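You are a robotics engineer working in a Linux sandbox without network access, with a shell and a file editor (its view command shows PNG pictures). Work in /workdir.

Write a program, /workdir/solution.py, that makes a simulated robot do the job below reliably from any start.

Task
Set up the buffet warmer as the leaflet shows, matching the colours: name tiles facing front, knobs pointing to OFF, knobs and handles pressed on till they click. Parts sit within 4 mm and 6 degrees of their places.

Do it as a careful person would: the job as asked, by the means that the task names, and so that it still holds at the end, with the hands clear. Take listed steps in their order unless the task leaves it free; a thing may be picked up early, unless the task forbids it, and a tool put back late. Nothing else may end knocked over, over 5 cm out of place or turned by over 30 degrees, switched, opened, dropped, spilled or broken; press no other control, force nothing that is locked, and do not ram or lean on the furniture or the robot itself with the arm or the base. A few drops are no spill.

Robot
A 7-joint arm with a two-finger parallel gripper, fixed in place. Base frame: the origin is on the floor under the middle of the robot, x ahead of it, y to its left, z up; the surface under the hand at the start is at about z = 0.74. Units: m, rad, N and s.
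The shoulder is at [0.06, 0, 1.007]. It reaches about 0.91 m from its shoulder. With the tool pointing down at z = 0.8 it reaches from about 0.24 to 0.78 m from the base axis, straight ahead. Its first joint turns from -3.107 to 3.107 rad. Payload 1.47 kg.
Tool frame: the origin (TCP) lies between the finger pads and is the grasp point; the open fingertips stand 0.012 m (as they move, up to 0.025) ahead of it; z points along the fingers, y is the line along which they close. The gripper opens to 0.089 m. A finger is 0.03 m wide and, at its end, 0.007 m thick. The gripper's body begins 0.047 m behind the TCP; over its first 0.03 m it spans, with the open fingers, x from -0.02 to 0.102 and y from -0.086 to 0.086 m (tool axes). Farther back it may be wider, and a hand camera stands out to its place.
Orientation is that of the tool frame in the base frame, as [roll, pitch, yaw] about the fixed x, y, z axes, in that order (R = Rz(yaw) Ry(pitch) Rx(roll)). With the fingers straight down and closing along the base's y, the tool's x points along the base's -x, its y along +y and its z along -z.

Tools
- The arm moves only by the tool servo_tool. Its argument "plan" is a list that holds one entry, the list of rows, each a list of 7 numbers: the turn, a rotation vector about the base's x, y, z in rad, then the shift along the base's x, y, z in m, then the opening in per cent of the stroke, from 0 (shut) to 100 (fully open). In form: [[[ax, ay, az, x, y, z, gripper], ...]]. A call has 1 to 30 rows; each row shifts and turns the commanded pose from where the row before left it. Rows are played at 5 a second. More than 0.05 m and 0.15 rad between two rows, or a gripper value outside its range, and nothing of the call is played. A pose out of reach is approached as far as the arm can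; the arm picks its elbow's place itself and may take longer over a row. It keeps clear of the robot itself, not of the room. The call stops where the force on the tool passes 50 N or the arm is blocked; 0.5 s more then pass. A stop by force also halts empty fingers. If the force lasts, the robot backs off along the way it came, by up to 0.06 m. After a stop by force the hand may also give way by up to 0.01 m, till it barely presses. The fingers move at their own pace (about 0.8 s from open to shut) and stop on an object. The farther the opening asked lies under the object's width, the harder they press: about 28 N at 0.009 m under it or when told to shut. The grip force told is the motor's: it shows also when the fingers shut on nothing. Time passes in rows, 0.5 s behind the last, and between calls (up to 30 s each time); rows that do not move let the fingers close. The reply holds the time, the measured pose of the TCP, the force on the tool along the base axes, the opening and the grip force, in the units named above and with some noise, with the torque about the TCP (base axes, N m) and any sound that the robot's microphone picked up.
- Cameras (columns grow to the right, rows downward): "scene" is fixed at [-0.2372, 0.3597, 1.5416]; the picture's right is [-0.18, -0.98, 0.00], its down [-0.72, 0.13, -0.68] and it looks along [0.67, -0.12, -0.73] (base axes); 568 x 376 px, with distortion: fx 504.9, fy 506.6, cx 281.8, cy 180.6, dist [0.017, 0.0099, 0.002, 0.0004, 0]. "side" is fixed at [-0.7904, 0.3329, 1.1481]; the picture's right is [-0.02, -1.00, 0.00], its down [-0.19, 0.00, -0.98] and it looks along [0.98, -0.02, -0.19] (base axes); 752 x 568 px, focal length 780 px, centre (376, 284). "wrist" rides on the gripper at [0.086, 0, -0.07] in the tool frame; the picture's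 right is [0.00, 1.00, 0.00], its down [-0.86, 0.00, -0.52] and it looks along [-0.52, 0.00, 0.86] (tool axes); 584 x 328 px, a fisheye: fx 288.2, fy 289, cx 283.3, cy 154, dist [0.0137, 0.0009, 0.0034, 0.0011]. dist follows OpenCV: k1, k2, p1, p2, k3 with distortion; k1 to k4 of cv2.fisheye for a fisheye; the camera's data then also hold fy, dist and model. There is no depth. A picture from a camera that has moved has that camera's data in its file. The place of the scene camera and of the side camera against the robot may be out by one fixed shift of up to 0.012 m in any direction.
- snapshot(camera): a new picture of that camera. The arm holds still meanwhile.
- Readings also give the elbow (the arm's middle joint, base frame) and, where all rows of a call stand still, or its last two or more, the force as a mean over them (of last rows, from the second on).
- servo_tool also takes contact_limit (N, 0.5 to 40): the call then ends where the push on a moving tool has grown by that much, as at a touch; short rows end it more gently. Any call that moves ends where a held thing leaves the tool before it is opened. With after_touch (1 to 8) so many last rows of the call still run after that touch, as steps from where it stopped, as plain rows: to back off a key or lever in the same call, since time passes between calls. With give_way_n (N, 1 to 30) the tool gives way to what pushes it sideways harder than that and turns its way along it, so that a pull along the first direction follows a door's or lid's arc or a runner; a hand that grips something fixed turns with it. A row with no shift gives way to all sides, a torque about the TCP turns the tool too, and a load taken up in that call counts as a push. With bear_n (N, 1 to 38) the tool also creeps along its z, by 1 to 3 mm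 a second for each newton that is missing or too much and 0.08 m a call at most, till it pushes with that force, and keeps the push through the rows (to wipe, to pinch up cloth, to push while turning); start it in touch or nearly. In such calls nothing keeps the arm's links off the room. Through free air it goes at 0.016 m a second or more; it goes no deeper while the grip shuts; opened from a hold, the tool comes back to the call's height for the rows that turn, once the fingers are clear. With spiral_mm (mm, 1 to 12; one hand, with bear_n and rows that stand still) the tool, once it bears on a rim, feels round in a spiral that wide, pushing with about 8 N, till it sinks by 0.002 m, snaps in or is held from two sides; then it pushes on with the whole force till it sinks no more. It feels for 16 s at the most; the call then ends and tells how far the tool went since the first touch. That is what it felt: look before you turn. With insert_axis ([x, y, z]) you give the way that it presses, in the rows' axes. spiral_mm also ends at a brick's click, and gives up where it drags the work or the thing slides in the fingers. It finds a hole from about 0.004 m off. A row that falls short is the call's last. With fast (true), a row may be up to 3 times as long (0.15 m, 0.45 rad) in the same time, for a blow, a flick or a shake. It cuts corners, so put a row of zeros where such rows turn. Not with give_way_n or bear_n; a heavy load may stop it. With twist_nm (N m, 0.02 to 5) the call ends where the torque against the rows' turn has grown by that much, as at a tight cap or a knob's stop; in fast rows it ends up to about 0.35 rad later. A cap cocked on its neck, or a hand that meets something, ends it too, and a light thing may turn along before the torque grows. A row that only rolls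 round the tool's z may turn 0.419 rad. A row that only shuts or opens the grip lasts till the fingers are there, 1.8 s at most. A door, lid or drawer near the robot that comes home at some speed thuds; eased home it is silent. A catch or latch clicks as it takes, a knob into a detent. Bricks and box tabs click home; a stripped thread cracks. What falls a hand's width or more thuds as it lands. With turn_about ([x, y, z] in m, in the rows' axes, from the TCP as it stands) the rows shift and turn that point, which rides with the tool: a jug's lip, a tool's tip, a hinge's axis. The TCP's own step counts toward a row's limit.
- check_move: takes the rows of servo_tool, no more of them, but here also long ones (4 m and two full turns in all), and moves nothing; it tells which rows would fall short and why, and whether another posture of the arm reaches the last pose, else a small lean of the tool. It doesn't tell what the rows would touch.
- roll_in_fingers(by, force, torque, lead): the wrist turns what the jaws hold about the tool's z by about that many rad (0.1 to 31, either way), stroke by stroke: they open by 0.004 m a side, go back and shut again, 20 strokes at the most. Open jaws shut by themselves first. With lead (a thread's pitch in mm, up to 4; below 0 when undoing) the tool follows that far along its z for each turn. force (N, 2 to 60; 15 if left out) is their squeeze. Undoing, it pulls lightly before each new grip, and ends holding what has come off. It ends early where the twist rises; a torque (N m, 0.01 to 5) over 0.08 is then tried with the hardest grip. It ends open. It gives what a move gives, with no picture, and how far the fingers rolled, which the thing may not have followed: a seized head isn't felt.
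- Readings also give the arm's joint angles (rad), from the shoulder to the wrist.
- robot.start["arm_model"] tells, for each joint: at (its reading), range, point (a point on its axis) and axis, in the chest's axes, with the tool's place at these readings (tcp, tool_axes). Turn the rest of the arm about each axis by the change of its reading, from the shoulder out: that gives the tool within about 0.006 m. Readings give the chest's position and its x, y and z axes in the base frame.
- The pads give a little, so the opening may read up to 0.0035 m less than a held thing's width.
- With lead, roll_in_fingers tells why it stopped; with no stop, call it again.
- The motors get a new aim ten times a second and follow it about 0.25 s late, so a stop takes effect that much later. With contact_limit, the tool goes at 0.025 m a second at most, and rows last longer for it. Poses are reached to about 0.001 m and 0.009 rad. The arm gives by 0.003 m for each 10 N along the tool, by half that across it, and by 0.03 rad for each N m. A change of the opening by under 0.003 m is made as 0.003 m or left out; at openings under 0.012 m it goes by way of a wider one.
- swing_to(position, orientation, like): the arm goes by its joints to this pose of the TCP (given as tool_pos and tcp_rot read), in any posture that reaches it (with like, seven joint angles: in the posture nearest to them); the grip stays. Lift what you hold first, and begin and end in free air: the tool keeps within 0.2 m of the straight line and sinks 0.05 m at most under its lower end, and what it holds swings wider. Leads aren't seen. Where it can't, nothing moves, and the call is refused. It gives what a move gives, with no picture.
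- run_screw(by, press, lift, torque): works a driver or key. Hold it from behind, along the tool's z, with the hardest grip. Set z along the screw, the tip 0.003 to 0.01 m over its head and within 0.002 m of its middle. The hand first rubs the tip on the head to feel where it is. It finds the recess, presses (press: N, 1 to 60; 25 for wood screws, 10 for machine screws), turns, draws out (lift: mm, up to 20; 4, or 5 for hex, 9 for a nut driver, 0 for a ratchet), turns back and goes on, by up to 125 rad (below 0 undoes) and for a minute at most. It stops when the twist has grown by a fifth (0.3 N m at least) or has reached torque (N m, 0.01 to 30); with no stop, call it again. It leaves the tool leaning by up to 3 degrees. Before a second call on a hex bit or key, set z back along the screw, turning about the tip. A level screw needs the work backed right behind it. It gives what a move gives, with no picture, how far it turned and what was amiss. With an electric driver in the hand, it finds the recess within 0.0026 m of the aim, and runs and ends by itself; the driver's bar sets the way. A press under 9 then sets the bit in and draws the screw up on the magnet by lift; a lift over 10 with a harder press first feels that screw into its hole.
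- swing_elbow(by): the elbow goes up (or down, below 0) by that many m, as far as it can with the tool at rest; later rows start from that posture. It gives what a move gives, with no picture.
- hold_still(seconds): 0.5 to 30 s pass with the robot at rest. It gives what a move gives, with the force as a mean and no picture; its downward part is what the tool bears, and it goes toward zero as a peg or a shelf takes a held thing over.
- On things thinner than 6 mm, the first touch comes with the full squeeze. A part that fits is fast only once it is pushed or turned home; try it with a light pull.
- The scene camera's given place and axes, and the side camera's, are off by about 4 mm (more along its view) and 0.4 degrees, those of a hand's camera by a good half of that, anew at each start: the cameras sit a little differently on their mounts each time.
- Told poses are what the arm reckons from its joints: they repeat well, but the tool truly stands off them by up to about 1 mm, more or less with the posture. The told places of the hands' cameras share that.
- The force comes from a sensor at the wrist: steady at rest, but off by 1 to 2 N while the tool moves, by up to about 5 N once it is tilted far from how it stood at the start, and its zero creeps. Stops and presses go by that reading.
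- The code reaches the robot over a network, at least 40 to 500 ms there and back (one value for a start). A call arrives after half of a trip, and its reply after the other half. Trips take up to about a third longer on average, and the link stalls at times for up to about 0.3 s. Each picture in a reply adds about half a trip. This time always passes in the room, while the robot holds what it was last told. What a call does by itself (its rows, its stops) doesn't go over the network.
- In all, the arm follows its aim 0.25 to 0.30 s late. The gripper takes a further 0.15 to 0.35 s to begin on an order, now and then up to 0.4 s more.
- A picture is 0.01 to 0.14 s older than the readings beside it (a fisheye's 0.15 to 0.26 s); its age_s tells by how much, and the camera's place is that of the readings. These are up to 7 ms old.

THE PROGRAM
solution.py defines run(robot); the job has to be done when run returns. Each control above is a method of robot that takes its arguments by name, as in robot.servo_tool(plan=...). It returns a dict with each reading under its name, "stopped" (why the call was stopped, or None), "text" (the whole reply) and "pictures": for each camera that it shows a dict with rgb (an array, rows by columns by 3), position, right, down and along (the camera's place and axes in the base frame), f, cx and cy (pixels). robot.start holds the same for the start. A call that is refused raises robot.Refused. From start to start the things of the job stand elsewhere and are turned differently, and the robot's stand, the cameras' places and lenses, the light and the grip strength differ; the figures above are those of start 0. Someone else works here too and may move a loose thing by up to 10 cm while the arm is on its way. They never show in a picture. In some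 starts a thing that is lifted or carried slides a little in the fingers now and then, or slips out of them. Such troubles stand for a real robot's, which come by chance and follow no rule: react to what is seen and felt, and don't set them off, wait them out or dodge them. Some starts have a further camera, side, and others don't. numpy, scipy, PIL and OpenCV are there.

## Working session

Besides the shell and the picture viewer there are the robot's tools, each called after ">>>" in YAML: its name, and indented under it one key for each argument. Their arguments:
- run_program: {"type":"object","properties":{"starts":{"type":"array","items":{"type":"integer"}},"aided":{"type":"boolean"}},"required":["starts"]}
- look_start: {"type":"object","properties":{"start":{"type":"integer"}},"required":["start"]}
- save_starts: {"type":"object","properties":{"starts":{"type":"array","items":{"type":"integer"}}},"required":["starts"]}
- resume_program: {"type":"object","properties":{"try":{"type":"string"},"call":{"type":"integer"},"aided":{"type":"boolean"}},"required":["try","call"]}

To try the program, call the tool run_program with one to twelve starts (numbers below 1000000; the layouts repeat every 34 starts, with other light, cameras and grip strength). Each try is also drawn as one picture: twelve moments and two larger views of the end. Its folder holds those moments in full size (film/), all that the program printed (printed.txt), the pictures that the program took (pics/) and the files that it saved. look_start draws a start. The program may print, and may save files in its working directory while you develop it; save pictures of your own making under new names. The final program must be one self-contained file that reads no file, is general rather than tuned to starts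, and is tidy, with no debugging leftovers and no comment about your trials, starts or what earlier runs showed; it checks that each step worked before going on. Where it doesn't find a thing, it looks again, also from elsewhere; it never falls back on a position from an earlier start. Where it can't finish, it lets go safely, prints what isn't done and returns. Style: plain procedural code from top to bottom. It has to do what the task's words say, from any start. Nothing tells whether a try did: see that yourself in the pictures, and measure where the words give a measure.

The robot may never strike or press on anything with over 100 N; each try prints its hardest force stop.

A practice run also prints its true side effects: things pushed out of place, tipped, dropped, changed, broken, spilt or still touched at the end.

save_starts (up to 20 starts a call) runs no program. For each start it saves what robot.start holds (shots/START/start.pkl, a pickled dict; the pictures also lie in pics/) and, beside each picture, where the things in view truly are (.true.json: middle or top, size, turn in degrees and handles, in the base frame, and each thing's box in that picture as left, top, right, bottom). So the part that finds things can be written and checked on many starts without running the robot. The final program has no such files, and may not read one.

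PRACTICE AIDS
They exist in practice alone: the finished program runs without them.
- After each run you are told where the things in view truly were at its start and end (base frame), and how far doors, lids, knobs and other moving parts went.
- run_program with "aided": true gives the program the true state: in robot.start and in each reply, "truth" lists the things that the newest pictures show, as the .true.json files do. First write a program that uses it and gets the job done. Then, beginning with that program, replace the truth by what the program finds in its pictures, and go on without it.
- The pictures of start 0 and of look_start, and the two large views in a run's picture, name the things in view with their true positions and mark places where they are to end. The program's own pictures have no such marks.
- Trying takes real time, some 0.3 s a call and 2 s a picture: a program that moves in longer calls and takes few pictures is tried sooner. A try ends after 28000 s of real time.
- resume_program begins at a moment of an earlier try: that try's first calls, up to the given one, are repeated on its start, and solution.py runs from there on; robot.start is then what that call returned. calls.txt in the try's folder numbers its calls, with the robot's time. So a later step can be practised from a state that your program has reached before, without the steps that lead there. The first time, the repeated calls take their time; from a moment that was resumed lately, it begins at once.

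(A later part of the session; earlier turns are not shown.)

```bash
cd /workdir; ls; cat mk; wc -l src/*; cat src/a_head.py src/b_arm.py src/c_cam.py
```

```text
dev
mk
pics
runs
shots
solution.py
src
start0
view
#!/bin/sh
# mk [dev run file]
cd /workdir
if [ -n "$1" ]; then cat src/*.py dev/hooks.py $1 > solution.py; else cat src/*.py > solution.py; fi
cd /tmp && python -c "import sys; sys.path.insert(0,'/workdir'); import solution"
  135 src/a_head.py
  294 src/b_arm.py
  113 src/c_cam.py
  204 src/d_fit.py
  107 src/e_search.py
  112 src/f_survey.py
   85 src/g_plan.py
  405 src/h_work.py
 1455 total
"""Set up the buffet warmer as its leaflet shows.

The hand camera finds the warmer and the parts. Each part is then looked at again, picked up, measured in
the fingers, set into its place and checked: handles, knobs, crocks, lids, name tiles, spoons.
Poses are 4 x 4 matrices in the base frame; lengths are in metres.
"""
from functools import lru_cache
from types import SimpleNamespace

import cv2
import numpy as np
from scipy.optimize import least_squares
from scipy.spatial.transform import Rotation

UP = np.array([0.0, 0.0, 1.0])
TABLE_HEIGHT = 0.74
STROKE = 0.089

S = SimpleNamespace()  # all that the program knows of the robot and the table


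class Failed(Exception):
    """A step did not work; the message says why."""


# ---------------------------------------------------------------- shapes

# Solids are (form, centre, half sizes) in mm, in the frame of their thing: origin under its middle, x to the
# right, y to the back, z up, as it stands on the finished warmer.
WELLS = (-125, 0, 125)
SHAPES = {
    "warmer": [("box", (0, -32, 12.5), (215, 94, 12.5)), ("box", (0, -94, 16), (215, 32.5, 16))]
              + [("box", (0, y, 38), (215, 20, 38)) for y in (-42, 42)]
              + [("box", (x, 0, 38), (half, 62, 38)) for x, half in ((-192, 23), (-62.5, 18.5), (62.5, 18.5), (192, 23))]
              + [("box", (x - 27, -95, 39), (27, 8, 7)) for x in WELLS]
              + [("box", (x, 72, 56), (11, 10, 20)) for x in WELLS]
              + [("disc", (x + 30, -95, 38), (3, 3, 6)) for x in WELLS]
              + [("disc", (x, y, 81), (4, 4, 5)) for x in (-200, 200) for y in (-36, 36)],
    "handle": [("box", (0, 0, 40), (45, 8.5, 8))] + [("disc", (x, 0, 16), (9.5, 9.5, 16)) for x in (-36, 36)],
    "knob": [("disc", (0, 0, 10), (15, 15, 10))],
    "crock": [("disc", (0, 0, 38), (48, 48, 38))],
    "lid": [("disc", (0, 0, 13), (49.5, 49.5, 2)), ("disc", (0, 0, 39), (14.5, 14.5, 8)),
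            ("disc", (0, 0, 23), (9, 9, 8)), ("disc", (0, 0, 8), (41, 41, 8))],
    "tile": [("box", (0, 0, 22), (22, 3, 22))],
    "spoon": [("box", (0, 0, 42), (6, 3, 42)), ("bowl", (0, 0, 104), (17, 3.5, 24))],
    "tile rack": [("box", (0, 0, -6), (38, 23, 6)), ("box", (0, 0, 7), (27, 8, 7))],
    "spoon rack": [("box", (0, 0, -6), (31, 23, 6)), ("box", (0, 0, 15), (11, 8, 15))],
    "leaflet": [("box", (0, 65, 151), (212, 65, 152))],
    "table": [("box", (0, 0, -500), (2000, 2000, 500)), ("box", (0, 740, 0), (2000, 500, 2000))],  # with the wall
    "unseen": [("box", (0, 0, 70), (2000, 2000, 70))],
}

LONG = ("handle", "tile", "spoon")  # the parts whose outline tells how they are turned
CLICKING = ("handle", "knob")

# What a camera sees of each thing: (paint, heights at which it is searched for, radius of its edges, solids).
# The paint "own" is the thing's colour.
COLOURS = ("yellow", "red", "green")
PAINTS = (*COLOURS, "light", "dark", "grey", "slate", "wood")
LOOKS = {
    "warmer": [("dark", (75,), 0, [("disc", (x, 0, 75.7), (49.2, 49.2, 0)) for x in WELLS]),
               ("light", (75,), 0, [("box", (0, 0, 75.7), (215, 62, 0))])],
    "handle": [("slate", (44,), 2.5, [("box", (0, 0, 39.9), (44.9, 8.5, 7.8))]
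                + [("disc", (x, 0, z), (r, r, h)) for x in (-36, 36) for z, r, h in ((7, 9.6, 7), (24, 8.6, 15))])],
    "knob": [("light", (20,), 0, [("disc", (0, 0, 20.3), (14, 14, 0))]), ("grey", (), 2, [("disc", (0, 0, 10.1), (15, 15, 10.1))])],
    "crock": [("own", (76,), 0, [("disc", (0, 0, 76.3), (48, 48, 0))]),
              ("light", (76,), 0, [("disc", (0, 0, 76.3), (43.5, 43.5, 0))])],
    "lid": [("light", (12,), 0, [("disc", (0, 0, 11.5), (49.5, 49.5, 0.6))]),
            ("dark", (45,), 1, [("disc", (0, 0, 38.6), (14.4, 14.4, 8.2)), ("disc", (0, 0, 26), (10.6, 10.6, 9))])],
    "tile": [("own", (24, 39), 0.5, SHAPES["tile"])],
    "spoon": [("own", (60, 104), 0, [("box", (0, 0, 42), (5.9, 1.7, 42)), ("bowl", (0, -2.7, 104.2), (17, 1.8, 24)),
                                     ("bowl", (0, -0.5, 104.2), (13, 3.8, 18))])],
    "leaflet": [("light", (6,), 0, [("box", (0, 0, 151), (212, 0.5, 152))])],
    "table": [("wood", (0,), 0, [("box", (0, 0, 0), (619, 235, 0))])],
}


# ---------------------------------------------------------------- poses

def unit(v):
    return v / (np.linalg.norm(v, axis=-1, keepdims=True) + 1e-12)


def pose(position=(0, 0, 0), turn=(0, 0, 0)):
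    """The pose at a position, turned by a rotation vector."""
    T = np.eye(4)
    T[:3, :3] = cv2.Rodrigues(np.array(turn, float))[0]
    T[:3, 3] = position
    return T


def spin(angle):
    return pose(turn=(0, 0, angle))


def frame(position, z, x):
    """The pose whose z axis is z and whose x axis is as near to x as it can be."""
    z = unit(np.array(z, float))
    x = unit(x - z * np.dot(x, z))
    T = pose(position)
    T[:3, :3] = np.column_stack([x, np.cross(z, x), z])
    return T


def shifted(T, step):
    return pose(step) @ T


def carry(T, points):
    return points @ T[:3, :3].T + T[:3, 3]


def difference(A, B):
    """The shift and the turn (base axes) that lead from pose A to pose B."""
    return B[:3, 3] - A[:3, 3], Rotation.from_matrix(B[:3, :3] @ A[:3, :3].T).as_rotvec()


def between(A, B, share):
    step, turn = difference(A, B)
    T = pose(turn=turn * share) @ A
    T[:3, 3] = A[:3, 3] + step * share
    return T


def heading(v):
    return np.arctan2(v[1], v[0])


def new_thing(kind, where, colour=None):
    return SimpleNamespace(kind=kind, pose=where, colour=colour, place=None, racked=False)


def shapes_of(thing):
    return SHAPES[thing.kind] + (SHAPES[thing.kind + " rack"] if thing.racked else [])


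# ---------------------------------------------------------------- kinematics

def load_arm(start):
    model, chest = start["arm_model"], np.array(start["chest position"])
    axes = np.array(model["tool_axes"])
    S.arm = SimpleNamespace(at=np.array(model["at"]), axes=unit(np.array(model["axis"])),
                            points=np.array(model["point"]) + chest,
                            tool=frame(model["tcp"] + chest, axes[2], axes[0]),
                            low=np.array(model["range"])[:, 0] + 0.08, high=np.array(model["range"])[:, 1] - 0.08)
    S.arm.low[3] = 0.62  # the arm is at full stretch a little below this elbow angle
    S.arm.low[4], S.arm.high[4] = -2.0, 2.0  # a flipped wrist sweeps widely when it turns back
    S.shoulder = S.arm.points[0]


def forward(q):
    """Tool poses, joint points and joint axes for rows of joint angles."""
    T, points, axes = np.tile(np.eye(4), (len(q), 1, 1)), [], []
    for angle, point, axis in zip((q - S.arm.at).T, S.arm.points, S.arm.axes):
        points.append(T[:, :3, :3] @ point + T[:, :3, 3])
        axes.append(T[:, :3, :3] @ axis)
        joint = np.tile(np.eye(4), (len(q), 1, 1))
        joint[:, :3, :3] = Rotation.from_rotvec(np.outer(angle, axis)).as_matrix()
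        joint[:, :3, 3] = point - joint[:, :3, :3] @ point
        T = T @ joint
    return T @ S.arm.tool, np.stack(points, 1), np.stack(axes, 1)


def inverse(goals, q, relax=0):
    """Joint angles for the goal poses, found from q on, and whether they reach them.

    For the first `relax` rounds the posture also drifts to one with the elbow up and the wrist unrolled.
    """
    q = np.array(q, float)
    for k in range(relax + 14):
        T, points, axes = forward(q)
        turn = Rotation.from_matrix(goals[:, :3, :3] @ T[:, :3, :3].transpose(0, 2, 1)).as_rotvec()
        error = np.hstack([goals[:, :3, 3] - T[:, :3, 3], 0.3 * turn])
        J = np.concatenate([np.cross(axes, T[:, None, :3, 3] - points), 0.3 * axes], 2)
        drift = -q * [0, 0, 0.3, 0, 0.1, 0, 0] * (k < relax)
        drift[:, 6] -= np.sign(q[:, 6]) * np.maximum(abs(q[:, 6]) - 2.4, 0) * (k < relax)
        missing = error - np.einsum("nij,ni->nj", J, drift)
        damped = J.transpose(0, 2, 1) @ J + (1e-3 if k < relax / 2 else 2e-5) * np.eye(6)
        step = drift + (J @ np.linalg.solve(damped, missing[..., None]))[..., 0]
        q += step / np.maximum(abs(step).max(1, keepdims=True) / 0.35, 1)
        q = np.clip(q, S.arm.low, S.arm.high)
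    return q, np.linalg.norm(error, axis=1) < 0.0005


def strain(q):
    """How awkward postures are: elbow aside or stretched or folded, wrist rolled, joints near their ends."""
    near_end = np.maximum(0.35 - np.minimum(q - S.arm.low, S.arm.high - q), 0).sum(-1)
    return (0.5 * q[..., 2] ** 2 + 0.4 * q[..., 4] ** 2 + 0.08 * q[..., 6] ** 2 + 4 * near_end
            + 3 * np.maximum(0.25 - q[..., 5], 0) + 4 * np.maximum(-0.7 - q[..., 1], 0) + 4 * np.maximum(q[..., 3] - 2.7, 0))


def postures(goals):
    """The easiest posture for each goal pose, and its strain (infinite where the pose is out of reach)."""
    goals = np.array(goals)
    offset = goals[:, :3, 3] - 0.2 * goals[:, :3, 2] - S.shoulder
    bearing = np.arctan2(offset[:, 1], offset[:, 0])
    roll = (bearing - np.arctan2(goals[:, 1, 1], goals[:, 0, 1]) + np.pi / 2) % (2 * np.pi) - np.pi
    seeds = []
    for bend, aside in ((1.0, 0), (-0.7, 0), (1.0, -0.6), (1.0, 0.6)):
        seed = np.tile([0, 0.2, aside, 1.9, 0, bend, 0], (len(goals), 1))
        seed[:, 0], seed[:, 6] = bearing - aside, roll if aside == 0 else np.where(abs(roll) > 2.4, 4 * aside, roll)
        seeds.append(seed)
    q, reached = inverse(np.tile(goals, (len(seeds), 1, 1)), np.vstack(seeds), relax=30)
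    cost = np.where(reached, strain(q), np.inf).reshape(len(seeds), -1)
    best, each = cost.argmin(0), np.arange(len(goals))
    return q.reshape(len(seeds), -1, 7)[best, each], cost[best, each]


def follow(q, goal):
    """The postures along the straight way from posture q to a goal pose, or None if the arm cannot follow it."""
    start = forward(q[None])[0][0]
    step, turn = difference(start, goal)
    count = int(max(np.linalg.norm(step) / 0.025, np.linalg.norm(turn) / 0.2)) + 1
    way = [q]
    for k in range(1, count + 1):
        after, reached = inverse(between(start, goal, k / count)[None], way[-1][None])
        if not reached[0] or abs(after[0] - way[-1]).max() > 0.6:
            return None
        way.append(after[0])
    return np.array(way)


# ---------------------------------------------------------------- clearance

def box_points(centre, half, spacing):
    """Points all over the faces of a box."""
    axes = [np.linspace(-h, h, int(np.ceil(2 * h / spacing)) + 1) for h in half]
    grid = np.stack(np.meshgrid(*axes), -1).reshape(-1, 3)
    return grid[(abs(grid) >= np.array(half) - 1e-9).any(1)] + centre


def fingertip(gap):
    """How far the fingertips stand ahead of the TCP at an opening."""
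    return np.sqrt(0.055 ** 2 - (gap / 2 - 0.009) ** 2) - 0.030


def finger_boxes(gap):
    """(centre, half sizes) of the pads, finger backs, finger joints and knuckles in the tool frame."""
    tip, boxes = fingertip(gap), []
    span = np.interp(gap, (0, 0.027, 0.049, STROKE), (0.052, 0.064, 0.072, 0.086))
    back = np.interp(gap, (0, 0.027, 0.049, STROKE), (0.042, 0.048, 0.056, 0.072))
    for side in (-1, 1):
        joint = np.array([0, side * (gap / 2 + 0.011), tip - 0.05])
        knuckle = np.array([0, side * (span - 0.008), -back])
        boxes += [((0, side * (gap / 2 + 0.0035), tip - 0.02), (0.0155, 0.0035, 0.02)),
                  ((0, side * (gap / 2 + 0.0105), tip - 0.025), (0.009, 0.0035, 0.015)),
                  (joint, (0.0155, 0.0075, 0.009)), ((joint + knuckle) / 2, (0.009, 0.011, 0.009)),
                  (knuckle, (0.009, 0.008, 0.008))]
    return boxes


@lru_cache(maxsize=64)
def hand_points(gap):
    """Points over the hand in the tool frame, and the room that each should have around it."""
    body = [((0.007, 0, -0.064), (0.027, 0.052, 0.018)), ((0, 0, -0.13), (0.036, 0.052, 0.048)),
            ((-0.043, 0, -0.099), (0.013, 0.026, 0.019)), ((0.091, 0, -0.083), (0.017, 0.014, 0.017))]
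    fingers = np.vstack([box_points(centre, half, 0.011) for centre, half in finger_boxes(gap)])
    body = np.vstack([box_points(centre, half, 0.015) for centre, half in body])
    return np.vstack([fingers, body]), np.r_[np.zeros(len(fingers)), np.full(len(body), 0.002)]


def part_points(kind):
    """Points over a part, in its own frame."""
    clouds = []
    for form, centre, half in SHAPES[kind]:
        points = box_points((0, 0, 0), half, 12)
        if form == "disc":
            points[:, :2] /= np.maximum(np.hypot(points[:, :1], points[:, 1:2]) / half[0], 1)
        clouds.append((points + centre) / 1000)
    return np.vstack(clouds)


def solids(bodies):
    """Arrays that describe the solids of some bodies, each given as (pose, shapes)."""
    rows = [(where @ pose(np.array(centre) / 1000), np.array(half) / 1000, form == "disc", form == "bowl")
            for where, shapes in bodies for form, centre, half in shapes]
    poses, halves, discs, bowls = (np.array(column) for column in zip(*rows))
    return SimpleNamespace(poses=poses, halves=halves, discs=discs, bowls=bowls)


def obstacles(*but):
    things = [thing for thing in S.things if not any(thing is other for other in (S.held, *but))]
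    room = solids([(thing.pose, shapes_of(thing)) for thing in things])
    room.exact = np.array([thing.kind in ("table", "warmer") for thing in things for _ in shapes_of(thing)])
    return room


def distances(points, room, among=slice(None)):
    """Signed distances from points (columns) to solids (rows)."""
    poses, halves, discs, bowls = room.poses[among], room.halves[among], room.discs[among], room.bowls[among]
    local = (points[None] - poses[:, None, :3, 3]) @ poses[:, :3, :3]
    out = abs(local) - halves[:, None]
    out[discs, :, 0] = np.hypot(local[discs, :, 0], local[discs, :, 1]) - halves[discs, :1]
    out[bowls, :, 0] = np.hypot(local[bowls, :, 0], local[bowls, :, 2] * halves[bowls, :1] / halves[bowls, 2:]) - halves[bowls, :1]
    out[discs, :, 1] = out[bowls, :, 2] = -1
    return np.linalg.norm(np.maximum(out, 0), axis=2) + np.minimum(out.max(2), 0)


def clearance(way, room, hand, trust=1):
    """The least room that hand and forearm have in the postures of a way, up to 0.05.

    The room to the table and the warmer, whose places are well known, counts `trust` times.
    """
    least = 0.05
    for T, joints in zip(*forward(np.atleast_2d(way))[:2]):
        wrist, elbow = joints[4], joints[3]
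        arm = [*carry(T, np.array([(0, 0, -0.2), (0, 0, -0.25)])), *(wrist + k * (elbow - wrist) / 4 for k in range(4))]
        for points, pad in ((carry(T, hand[0]), hand[1]), (np.array(arm), [0.045, 0.045, 0.06, 0.065, 0.07, 0.07])):
            middle = (points.max(0) + points.min(0)) / 2
            near = distances(middle[None], room)[:, 0] < np.linalg.norm(points - middle, axis=1).max() + 0.08
            if near.any():
                gaps = (distances(points, room, near) - pad).min(1)
                least = min(least, (gaps * np.where(room.exact[near], trust, 1)).min())
    return least


def hand_and_load():
    points, pad = hand_points(S.gap)
    if S.held is None:
        return points, pad
    load = carry(S.in_hand, part_points(S.held.kind))
    return np.vstack([points, load]), np.r_[pad, np.zeros(len(load))]


# ---------------------------------------------------------------- moving

def note(reply):
    """Keep the readings of a reply."""
    S.tool = pose(reply["tool_pos"], Rotation.from_euler("xyz", reply["tcp_rot"]).as_rotvec())
    S.joints, S.gap, S.force = np.array(reply["joint angles"]), reply["finger_gap"], np.array(reply["force"])
    S.clicked = S.clicked or "snap" in reply["text"]
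    return reply


def play(rows, **options):
    """Play rows of (turn, shift) with the opening last asked for."""
    rows = [[float(value) for value in (*row, S.opening)] for row in rows]
    return note(S.robot.servo_tool(plan=[rows], **options))


def glide(goal, pace=0.03, rest=0, **options):
    """Move the tool straight to a pose, at most `pace` metres a row. Returns the last reply."""
    step, turn = difference(S.tool, goal)
    count = int(max(np.linalg.norm(step) / pace, np.linalg.norm(turn) / 0.12)) + 1
    rows = [np.r_[turn, step] / count] * count + [np.zeros(6)] * rest
    for first in range(0, len(rows), 30):
        reply = play(rows[first:first + 30], **options)
        if reply["stopped"]:
            break
    return reply


def set_gap(gap):
    S.opening = 100 * min(gap / STROKE, 1)
    return play([np.zeros(6)] * 2)


def swing(q):
    """Go to a posture by the joints, in stages so short that the robot keeps to that way. Returns False if it refuses."""
    stages = np.linspace(S.joints, q, int(abs((q - S.joints) / [1.1, 1.1, 1.1, 1.1, 1.1, 1.1, 2.2]).max()) + 2)[1:]
    for stage, T in zip(stages, forward(stages)[0]):
        try:
            reply = S.robot.swing_to(position=T[:3, 3].tolist(), like=stage.tolist(),
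                                     orientation=Rotation.from_matrix(T[:3, :3]).as_euler("xyz").tolist())
        except S.robot.Refused:
            return False
        arrived(note(reply))
    return True


def clear_swing(a, b, room, hand):
    return clearance(np.linspace(a, b, int(abs(a - b).max() / 0.08) + 2), room, hand) > 0.028


def lifted(T, q, level, room, hand):
    """A free pose above T at a level, drawn in toward the shoulder if need be, and the way there from posture q."""
    rise, at_start = max(level - T[2, 3], 0), clearance(q, room, hand)
    inward = unit((S.shoulder - T[:3, 3]) * [1, 1, 0])
    for slant in (0, 0.3, 0.7):
        high = shifted(T, rise * (UP + slant * inward))
        way = follow(q, high)
        if way is not None and clearance(way[-1], room, hand) > 0.03 and clearance(way, room, hand) > min(at_start - 0.002, 0.008):
            return high, way[-1]
    return None, None


def travel(goal, q):
    """Go to a pose and posture by a way that is clear of everything: straight, or else up, across and down."""
    room, hand = obstacles(), hand_and_load()
    at_ends = min(clearance(S.joints, room, hand), clearance(q, room, hand), 0.02)
    way = follow(S.joints, goal)
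    if way is not None and abs(way[-1] - q).max() < 0.35 and clearance(way, room, hand) > at_ends - 0.003:
        return arrived(glide(goal, rest=1))
    for level in TABLE_HEIGHT + np.array([0.16, 0.20, 0.24, 0.28, 0.33, 0.38, 0.45]):
        (start, up), (_, down) = lifted(S.tool, S.joints, level, room, hand), lifted(goal, q, level, room, hand)
        if up is None or down is None or not clear_swing(up, down, room, hand):
            continue
        if start[2, 3] > S.tool[2, 3] + 0.003:
            arrived(glide(start))
        if clear_swing(S.joints, down, room, hand) and swing(down):
            return arrived(glide(goal, rest=1))
    raise Failed("there is no clear way for the arm")


def lose(part, why):
    """Forget a part that is not where it should be, and give up the step; the search for it begins where it last was.

    A rack may have been moved as a whole, so what else is known of it is forgotten too.
    """
    with_it = [thing for thing in S.things if part.racked and (thing.kind, thing.racked) in ((part.kind, True), (part.kind + " rack", False))]
    S.things = [thing for thing in S.things if not any(thing is gone for gone in (part, *with_it))]
    S.held, S.lost_at = None, part.pose[:3, 3]
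    raise Failed(why)


def check_grip():
    if S.held is not None:
        S.held.pose = S.tool @ S.in_hand
        if S.gap < 0.002:
            lose(S.held, "it is not in the fingers")
        if S.gap < S.grip.width / 2:
            raise Failed("it has turned in the fingers")


def arrived(reply):
    check_grip()
    if reply["stopped"]:
        raise Failed("the arm was stopped on its way: " + reply["stopped"])


# ---------------------------------------------------------------- cameras

def camera_pose(picture):
    """The camera's told pose: x to the picture's right, y down, z along the view."""
    return frame(picture["position"], picture["along"], np.array(picture["right"], float))


def ramp(x, zero, one):
    return np.clip((x - zero) / (one - zero), 0, 1)


def paint_maps(rgb, white):
    """For each of PAINTS, how well each pixel agrees with it (0 to 1). `white` is the colour of the steel top."""
    r, g, b = np.moveaxis(cv2.GaussianBlur(rgb.astype(np.float32), (0, 0), 0.8) / white + 0.03, -1, 0)
    red, blue = np.log(r / g), np.log(b / g)
    neutral = ramp(abs(red + blue), 0.35, 0.15)
    grey = ramp(red - blue, 0.4, 0.18) * neutral
    maps = (ramp(blue, -0.62, -1.0) * ramp(abs(red - 0.22), 0.35, 0.2), ramp(red + blue, 0.27, 0.55) * ramp(red, 0.2, 0.4),
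            ramp(red, -0.06, -0.28) * ramp(blue, -0.05, -0.25), grey * ramp(g, 0.42, 0.62),
            np.maximum(grey * ramp(g, 0.85, 0.6), ramp(r + g + b, 0.75, 0.5)), grey,
            ramp(red - blue, 0.25, 0) * neutral * (1 - 0.5 * ramp(g, 0.6, 0.85)),
            ramp(red - blue, 0.18, 0.4) * ramp(abs(red + blue - 0.05), 0.35, 0.2) * ramp(g, 0.9, 0.65))
    return {paint: values.astype(np.float32) for paint, values in zip(PAINTS, maps)}


def new_view(picture, on_hand):
    """A picture with its camera's data and with what the hand hides in it."""
    view = SimpleNamespace(rgb=picture["rgb"], told=camera_pose(picture), on_hand=on_hand, tool=S.tool,
                           focus=np.array([picture["f"], picture.get("fy", picture["f"])]),
                           centre=np.array([picture["cx"], picture["cy"]]), dist=picture.get("dist", np.zeros(5)),
                           fisheye=picture.get("model") == "fisheye", gap=S.gap)
    return prepared(view)


def prepared(view):
    rgb = view.rgb
    pixels = rgb.reshape(-1, 3)
    rank = np.argsort(pixels[:, 1])
    bright = pixels[rank[int(0.75 * len(rank)):int(0.95 * len(rank))]].mean(0) / 1.22
    view.white = S.white if view.on_hand and S.white is not None else bright
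    view.smooth = cv2.GaussianBlur(rgb.astype(np.float32), (0, 0), 0.6) / np.float32(view.white)
    view.paint = paint_maps(rgb, view.white)
    view.fingers = solids([(view.tool, [("box", 1000 * np.array(centre), 1000 * np.array(half))
                                        for centre, half in finger_boxes(view.gap)])])
    view.lit = np.zeros(rgb.shape[:2], np.uint8)
    view.lit[3:-3, 3:-3] = 1
    if view.fisheye:
        columns, rows = np.meshgrid(np.arange(rgb.shape[1]), np.arange(rgb.shape[0]))
        view.lit[np.hypot(columns - view.centre[0], rows - view.centre[1]) > 1.03 * view.focus[0]] = 0
    view.open = view.lit.copy()
    for T, half in zip(view.fingers.poses, view.fingers.halves):
        corners = project(view, carry(T, box_points((0, 0, 0), half + 0.001, 0.02)))
        cv2.fillConvexPoly(view.open, cv2.convexHull(corners.astype(np.int32)), 0)
    return view


def eye(view):
    """The camera's true pose, as far as it is known."""
    return view.told @ S.mount_error if view.on_hand else view.told


def project(view, points):
    """Pixels (column, row) of points."""
    T, k = eye(view), view.dist
    x, y, z = np.moveaxis((points - T[:3, 3]) @ T[:3, :3], -1, 0)
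    if view.fisheye:
        radius = np.hypot(x, y) + 1e-12
        angle = np.arctan2(radius, z)
        scale = angle * np.polyval([k[3], k[2], k[1], k[0], 1], angle ** 2) / radius
        a, b = x * scale, y * scale
    else:
        x, y = x / np.maximum(z, 0.01), y / np.maximum(z, 0.01)
        r2 = np.minimum(x * x + y * y, 4)
        scale = np.polyval([k[4], k[1], k[0], 1], r2)
        a = x * scale + 2 * k[2] * x * y + k[3] * (r2 + 2 * x * x)
        b = y * scale + 2 * k[3] * x * y + k[2] * (r2 + 2 * y * y)
    return np.stack([a, b], -1) * view.focus + view.centre


def sample(image, pixels):
    """The values of an image at a 2D array of pixels."""
    return cv2.remap(image, pixels.astype(np.float32), None, cv2.INTER_LINEAR)


def snapshot(camera="wrist"):
    return new_view(S.robot.snapshot(camera=camera)["pictures"][camera], camera == "wrist")


def look(target, distance, lean=0.0, roll=0.0, part=None):
    """Take a picture of a point from about a distance, looking down and to the back by about `lean`.

    The point shows above the middle of the picture, clear of the fingers. Little should hide the `part`.
    """
    goals, costs, outward = [], [], unit((target - S.shoulder) * [1, 1, 0])
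    for more_lean in (0, 0.2, 0.4, 0.6, -0.25, -0.5, -0.8):
        sight = unit(np.tan(lean) * S.back + np.tan(more_lean) * outward - UP)
        for further in (1, 1.25, 1.65):
            camera = frame(target - further * distance * sight, sight, np.cross(S.back, UP))
            hidden = crossed(carry(part.pose, part_points(part.kind)), camera[:3, 3], occluders(part)).mean() if part else 0
            for more_roll in (0, -0.4, 0.4, -0.9, 0.9, -1.5, 1.5, np.pi):
                goals.append(camera @ spin(roll + more_roll) @ pose(turn=(-0.18, 0, 0)) @ np.linalg.inv(S.mount))
                costs.append(3 * abs(more_lean) + 1.6 * abs(more_roll) ** 0.5 + 4 * (further - 1) + 12 * hidden)
    q, strains = postures(goals)
    costs, room, hand = strains + costs, obstacles(), hand_and_load()
    for k in np.argsort(costs):
        if strains[k] < 5 and clearance(q[k], room, hand) > 0.035:
            try:
                travel(goals[k], q[k])
                return snapshot()
            except Failed:
                continue
    raise Failed("there is no place to look from")
```

```bash
cd /workdir; cat src/d_fit.py src/e_search.py
```

```text
# ---------------------------------------------------------------- fitting shapes to pictures

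def crossed(points, camera, room, grow=0.0, beyond=False):
    """Which sight lines pass through a solid between the camera and their points (or also beyond them)."""
    halves = np.maximum(room.halves + grow, 1e-6)[:, None]
    start = (camera - room.poses[:, None, :3, 3]) @ room.poses[:, :3, :3] / halves
    along = (points - camera) @ room.poses[:, :3, :3] / halves + 1e-12
    first, last = (-np.sign(along) - start) / along, (np.sign(along) - start) / along
    rounded = np.column_stack([room.discs | room.bowls] * 2 + [room.bowls])[:, None]
    a, b = (along * along * rounded).sum(2) + 1e-12, (along * start * rounded).sum(2)
    square = b * b - a * ((start * start * rounded).sum(2) - 1)
    root = np.sqrt(np.maximum(square, 0))
    first, last = np.maximum(first.max(2), (-b - root) / a), np.minimum(last.min(2), (-b + root) / a)
    return ((first < last) & (last > 0) & (beyond | (first < 1))).any(0)


def edges(shapes, camera, spacing):
    """Points and tangents along the edges and the outlines of solids, seen from a camera in their frame."""
    points, tangents = [], []

    def line(a, b):
        count = max(int(np.linalg.norm(b - a) / spacing), 2)
        points.append(a + np.outer((np.arange(count) + 0.5) / count, b - a))
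        tangents.append(np.tile(b - a, (count, 1)))

    def ellipse(middle, a, b):
        count = max(int(np.pi * (np.linalg.norm(a) + np.linalg.norm(b)) / spacing), 16)
        angles = np.arange(count) * 2 * np.pi / count
        points.append(middle + np.outer(np.cos(angles), a) + np.outer(np.sin(angles), b))
        tangents.append(np.outer(np.cos(angles), b) - np.outer(np.sin(angles), a))

    for form, centre, half in shapes:
        centre, (x, y, z) = np.array(centre) / 1000, np.diag(half) / 1000
        levels = (centre + z, centre - z) if half[2] else (centre,)
        if form == "box":
            for a, b in ((x, y), (y, -x), (-x, -y), (-y, x)):
                for level in levels:
                    line(level + a - b, level + a + b)
                if half[2]:
                    line(centre + a + b - z, centre + a + b + z)
        elif form == "disc":
            for level in levels:
                ellipse(level, x, y)
            to_camera = camera - centre
            opening = np.arccos(min(x[0] / np.hypot(*to_camera[:2]), 1))
            for angle in (heading(to_camera) - opening, heading(to_camera) + opening) if half[2] else ():
                side = centre + x * np.cos(angle) + y * np.sin(angle)
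                line(side - z, side + z)
        else:
            sizes = np.array(half) / 1000
            sight = frame((0, 0, 0), (camera - centre) / sizes, np.array([1.0, 0.1, 0.1]))
            ellipse(centre, sight[:3, 0] * sizes, sight[:3, 1] * sizes)
    return np.vstack(points), unit(np.vstack(tangents))


def occluders(thing):
    """The solids that may hide a thing: the floor, its own rack and the other things."""
    bodies = [(other.pose, shapes_of(other)) for other in S.things if other is not thing and other.kind not in ("table", "unseen")]
    return solids([(np.eye(4), SHAPES["table"][:1]), (thing.pose, shapes_of(thing)[len(SHAPES[thing.kind]):]), *bodies])


def silhouette(thing, view, others):
    """For each paint of a thing, the visible points of its outline (own frame) and their outward directions."""
    camera = eye(view)[:3, 3]
    local = carry(np.linalg.inv(thing.pose), camera)
    body = solids([(thing.pose, SHAPES[thing.kind])])
    for paint, _, rounding, shapes in LOOKS[thing.kind]:
        shapes = [(form, centre, np.subtract(half, rounding)) for form, centre, half in shapes]
        points, tangents = edges(shapes, local, max(4 * np.linalg.norm(local) / view.focus[0], 0.002))
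        across, own = unit(np.cross(tangents, points - local)), solids([(np.eye(4), shapes)])
        left, right = (crossed(points + side * across, local, own, beyond=True) for side in (3e-4, -3e-4))
        outward = (across * np.where(left, -1, 1)[:, None])[left != right]
        if not len(outward):
            continue
        points = points[left != right] + outward * rounding / 1000
        placed = carry(thing.pose, points)
        keep = sample(view.lit, project(view, placed)[None])[0] > 0
        keep &= ~(crossed(placed, camera, view.fingers, 0.001) | crossed(placed, camera, body, -0.003)
                  | crossed(placed + 0.003 * unit(camera - placed), camera, others))
        if keep.any():
            yield thing.colour if paint == "own" else paint, points[keep], outward[keep]


def find_edges(view, paint, points, outward, reach):
    """Search the picture across an outline. Returns where its edge is, its normals, and how sure each point is."""
    pixels = project(view, points)
    tangents = unit(project(view, points + 1e-4 * np.cross(outward, unit(points - eye(view)[:3, 3]))) - pixels)
    normals = tangents[:, ::-1] * [1, -1]
    normals *= np.sign(((project(view, points + 1e-4 * outward) - pixels) * normals).sum(1))[:, None]
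    steps = np.arange(-reach - 3, reach + 3.1, 0.5)
    lines = [pixels[:, None] + steps[:, None] * normals[:, None] + aside * tangents[:, None] for aside in (-1.3, 0, 1.3)]
    colour = np.mean([sample(view.smooth, line) for line in lines], 0)
    painted = np.mean([sample(view.paint[paint], line) for line in lines], 0)
    slope = np.linalg.norm(colour[:, 8:-4] - colour[:, 4:-8] + colour[:, 7:-5] - colour[:, 5:-7], axis=2)
    inside = np.maximum(painted[:, :-12], painted[:, 2:-10])
    outside = np.minimum(painted[:, 12:], painted[:, 10:-2])
    steps, rows = steps[6:-6], np.arange(len(points))
    peak = (slope[:, 1:-1] >= slope[:, :-2]) & (slope[:, 1:-1] > slope[:, 2:])
    merit = (np.minimum(slope, 0.5) ** 0.5 * (0.1 + inside) * (1.25 - outside) * np.exp(-0.5 * (steps / reach) ** 2))
    k = np.argmax(merit[:, 1:-1] * peak, 1) + 1
    before, at, after = slope[rows, k - 1], slope[rows, k], slope[rows, k + 1]
    offset = steps[k] + np.clip(0.25 * (before - after) / np.minimum(before - 2 * at + after, -1e-6), -0.5, 0.5)
    sure = peak[rows, k - 1] * ramp(at, 0.05, 0.15) * inside[rows, k] * (1 - 0.5 * outside[rows, k])
    return pixels + offset[:, None] * normals, normals, sure


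def fit(thing, views, spread, reaches=(8, 4, 2), about=None, calibrate=False):
    """Move a thing's pose till its outline lies on the edges in the views.

    `spread` is how far it may be off: shifts along and turns about the axes of the pose `about` (the base axes
    at the thing, if left out). With `calibrate` the hand camera's mounting is corrected as well.
    Returns the share of the outline that the pictures bear out.
    """
    start, mount = thing.pose, S.mount_error
    others, about = occluders(thing), pose(start[:3, 3]) if about is None else about
    spread = np.r_[spread, np.array([0.003, 0.003, 0.006] + [0.006] * 3) * calibrate]
    free, x = np.flatnonzero(spread), np.zeros(12)

    def apply(x):
        thing.pose = about @ pose(x[:3], x[3:6]) @ np.linalg.inv(about) @ start
        S.mount_error = mount @ pose(x[6:9], x[9:])

    def misses(x):
        apply(x)
        return np.concatenate([((project(view, carry(thing.pose, points)) - pixels) * normals).sum(1)
                               for view, points, pixels, normals, _ in found])

    for reach in reaches:
        found = [(view, points, *find_edges(view, paint, carry(thing.pose, points), outward @ thing.pose[:3, :3].T, reach))
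                 for view in views for paint, points, outward in silhouette(thing, view, others)]
        if sum(len(entry[1]) for entry in found) < 12:
            return 0.0
        sure, miss = np.concatenate([entry[4] for entry in found]), misses(x)
        worth = min(25 * len(views) / len(miss), 1)  # neighbouring points err alike
        J = np.column_stack([(misses(x + 1e-5 * np.eye(12)[k]) - miss) / 1e-5 for k in free])
        step, prior = np.zeros(len(free)), 1 / spread[free] ** 2
        for width in np.array([1, 0.5, 0.25, 0.25, 0.25]) * reach:
            weights = worth * sure / (1 + ((miss + J @ step) / width) ** 2) ** 2
            step = -np.linalg.solve(J.T @ (weights[:, None] * J) + np.diag(prior), J.T @ (weights * miss) + prior * x[free])
        x[free] += step
        miss = misses(x)
    return float(np.mean(sure * np.exp(-0.5 * miss ** 2)))


def best_fit(thing, views, starts, *options):
    """Fit a thing from each of some poses on and keep the best outcome; in doubt, that from the first."""
    found = []
    for count, thing.pose in enumerate(starts):
        found.append((fit(thing, views, *options) - 0.03 * (count > 0), thing.pose))
    support, thing.pose = max(found, key=lambda entry: entry[0])
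    return support


def borne_out(thing, view, directions):
    """For each of some directions, how well a picture bears out the part of a thing's outline that faces that way."""
    total, count = np.full(len(directions), 0.15), 0.5  # what does not show at all is neither borne out nor refuted
    for paint, points, outward in silhouette(thing, view, occluders(thing)):
        points, outward = carry(thing.pose, points), outward @ thing.pose[:3, :3].T
        pixels, _, sure = find_edges(view, paint, points, outward, 3)
        weights = np.maximum(np.array(directions) @ outward.T, 0) ** 2
        total += weights @ (sure * np.exp(-((pixels - project(view, points)) ** 2).sum(1) / 12))
        count += weights.sum(1)
    return total / count


def paint_at(paint, points, views):
    """How well some points agree with a paint, in the mean over the views that show them."""
    count, total = 1e-6, 0.0
    for view in views:
        pixels = project(view, points.reshape(1, -1, 3))
        shown = sample(view.open, pixels)
        count, total = count + shown, total + shown * sample(view.paint[paint], pixels)
    return (total / count).reshape(points.shape[:-1])


def colour_of(thing, views):
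    points = carry(thing.pose, part_points(thing.kind))
    return max(COLOURS, key=lambda colour: paint_at(colour, points, views).mean())


def read_pointer(knob, views):
    """Turn a knob's pose so that its y axis follows the red pointer. Returns whether the pointer was seen."""
    x, y = np.meshgrid(*[np.linspace(-0.013, 0.013, 66)] * 2)
    top, radius = carry(knob.pose, np.stack([x, y, 0 * x + 0.0202], -1)), np.hypot(x, y)
    count, redness = 1e-6, 0.0
    for view in views:
        pixels = project(view, top)
        shown = sample(view.open, pixels) * (unit(eye(view)[:3, 3] - top[33, 33]) @ knob.pose[:3, 2]) ** 2
        red, green, blue = np.moveaxis(sample(view.smooth, pixels), -1, 0)
        count, redness = count + shown, redness + shown * (2 * red - green - blue) / (red + green + blue + 0.1)
    redness = np.where(radius < 0.0125, redness / count, 0)
    redness = np.maximum(redness - np.median(redness[radius < 0.0125]), 0)
    spots = np.column_stack([x.ravel(), y.ravel()])
    bearing = redness.ravel() ** 2 @ unit(spots)
    weights = (ramp(redness, 0.2 * redness.max(), 0.5 * redness.max()) * (radius > 0.003)).ravel()
    weights *= (spots @ unit(bearing) > 0) & (abs(spots @ unit(bearing[::-1] * [1, -1])) < 0.0045)
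    if redness.max() < 0.08 or not weights.any():
        return False
    middle = np.average(spots, 0, weights)
    lengthwise = np.linalg.eigh(np.cov(spots.T, aweights=weights, bias=True))[1][:, 1]
    knob.pose = knob.pose @ spin(heading(unit(middle) + lengthwise * np.sign(lengthwise @ middle)) - np.pi / 2)
    return True


# ---------------------------------------------------------------- searching

# The ways in which a part may rest on the table, each with the turns that look different.
STANDING, RACKED, ON_SIDE = np.eye(4), pose((0, 0, 0.012)), pose((0, 0.023, 0.0095), (np.pi / 2, 0, 0))
RESTS = {"handle": [(STANDING, (0, 3.1)), (ON_SIDE, (0, 6.2))], "knob": [(STANDING, (0, 0))],
         "crock": [(STANDING, (0, 0))], "lid": [(STANDING, (0, 0))],
         "tile": [(RACKED, (-1.57, 1.5))], "spoon": [(RACKED, (-1.57, 1.5))]}


def new_area(centre, half_sizes, views, cell=0.003):
    """A level rectangle about a pose, cut into cells, with the views in which it is searched."""
    x, y = np.meshgrid(*(np.arange(-half, half, cell) for half in half_sizes))
    return SimpleNamespace(pose=centre, cells=np.stack([x, y, 0 * x], -1), cell=cell, views=views, layers={})


def layer(area, height):
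    """For each paint, how far the views agree (-1 to 1) that the area's cells have it at a height."""
    key = round(height, 3)
    if key not in area.layers:
        points = carry(area.pose, area.cells + height * UP)
        count, total = 0.3, dict.fromkeys(PAINTS, 0.0)
        for view in area.views:
            pixels = project(view, points)
            shown = sample(view.open, pixels).astype(np.float32)
            count = count + shown
            for paint in PAINTS:
                total[paint] = total[paint] + shown * (2 * sample(view.paint[paint], pixels) - 1)
        area.layers[key] = {paint: total[paint] / count for paint in PAINTS}
    return area.layers[key]


def candidates(kind, colour, area, rest, turns):
    """Poses of a thing that rests in the area, turned by an angle within `turns`, with their scores, best first.

    A cut through the thing must show its paint just inside its outline, and not just outside.
    """
    radius = np.linalg.norm(carry(rest, look_points(kind))[:, :2], axis=1).max()
    span = np.arange(-int(radius / area.cell) - 4, int(radius / area.cell) + 5) * area.cell
    x, y = np.meshgrid(span, span)
    angles, scores = np.arange(turns[0], turns[1] + 1e-6, 1.5 * area.cell / radius), []
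    for angle in angles:
        parts = []
        for paint, heights, _, shapes in LOOKS[kind]:
            tall = [(form, centre, (*half[:2], half[2] + 20 * (half[2] < 1))) for form, centre, half in shapes]
            for height in carry(rest, np.outer(heights, UP) / 1000)[:, 2]:
                cut = np.column_stack([x.ravel(), y.ravel(), np.full(x.size, height)])
                depth = distances(cut, solids([(spin(angle) @ rest, tall)])).min(0).reshape(x.shape)
                inside = (depth < 0.4 * area.cell).astype(np.uint8)
                inner = inside - cv2.erode(inside, np.ones((3, 3)))
                outer = cv2.dilate(inside, np.ones((5, 5))) - inside
                kernel = (inner / inner.sum() - outer / outer.sum()) / 2
                parts.append(cv2.filter2D(layer(area, height)[colour if paint == "own" else paint], -1, kernel,
                                          borderType=cv2.BORDER_CONSTANT))
        scores.append(np.mean(parts, 0))
    best, which = np.max(scores, 0), np.argmax(scores, 0)
    for _ in range(40):
        row, column = np.unravel_index(best.argmax(), best.shape)
        yield area.pose @ pose(area.cells[row, column], angles[which[row, column]] * UP) @ rest, best[row, column]
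        best[np.linalg.norm(area.cells - area.cells[row, column], axis=2) < 7 * area.cell] = -1


def look_points(kind):
    return np.vstack([box_points(centre, half, 1000) for *_, shapes in LOOKS[kind] for _, centre, half in shapes]) / 1000


def overlaps(thing):
    """Whether a part would stand in something that is known to be there."""
    others = [(other.pose, SHAPES[other.kind]) for other in S.things if other is not thing and other.kind != "unseen"]
    middles = np.array([centre for _, centre, _ in SHAPES[thing.kind]]) / 1000
    points = carry(thing.pose, np.vstack([part_points(thing.kind), middles]))
    return distances(points, solids(others)).min() < -0.005 or distances(points[-len(middles):], solids(others)).min() < 0


def find_parts(kind, colour, area, count):
    """Look for up to `count` parts of a kind and colour that are not known yet; they are added to the known things."""
    found = []
    for rest, turns in RESTS[kind]:
        tried = 0
        for where, score in candidates(kind, colour, area, rest, turns):
            part = new_thing(kind, where, colour)
            part.racked = rest is RACKED
            if overlaps(part) or (colour and colour_of(part, area.views) != colour):
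                continue
            found.append((score + fit(part, area.views, (0.005, 0.005, 0, 0, 0, 0.2 * (kind in LONG)), (4, 3, 2)), part))
            tried += 1
            if tried == count + 3:
                break
    parts = []
    for merit, part in sorted(found, key=lambda entry: -entry[0]):
        part.merit = merit
        if len(parts) < count and merit > {"crock": 0.27, "handle": 0.57}.get(kind, 0.65) and not overlaps(part):
            if kind == "knob":
                read_pointer(part, area.views)
            parts.append(part)
            S.things.append(part)
    return parts


def find_fixture(kind, area, rest, turns):
    """The warmer, the table or the leaflet where it shows best in an area, and how well it shows."""
    found = []
    for (where, score), _ in zip(candidates(kind, None, area, rest, turns), range(3)):
        thing = new_thing(kind, where)
        found.append((score + fit(thing, area.views, (0.02, 0.02, 0, 0, 0, 0.05), (8, 6, 4, 2)), thing))
    return max(found, key=lambda entry: entry[0])[::-1]
```

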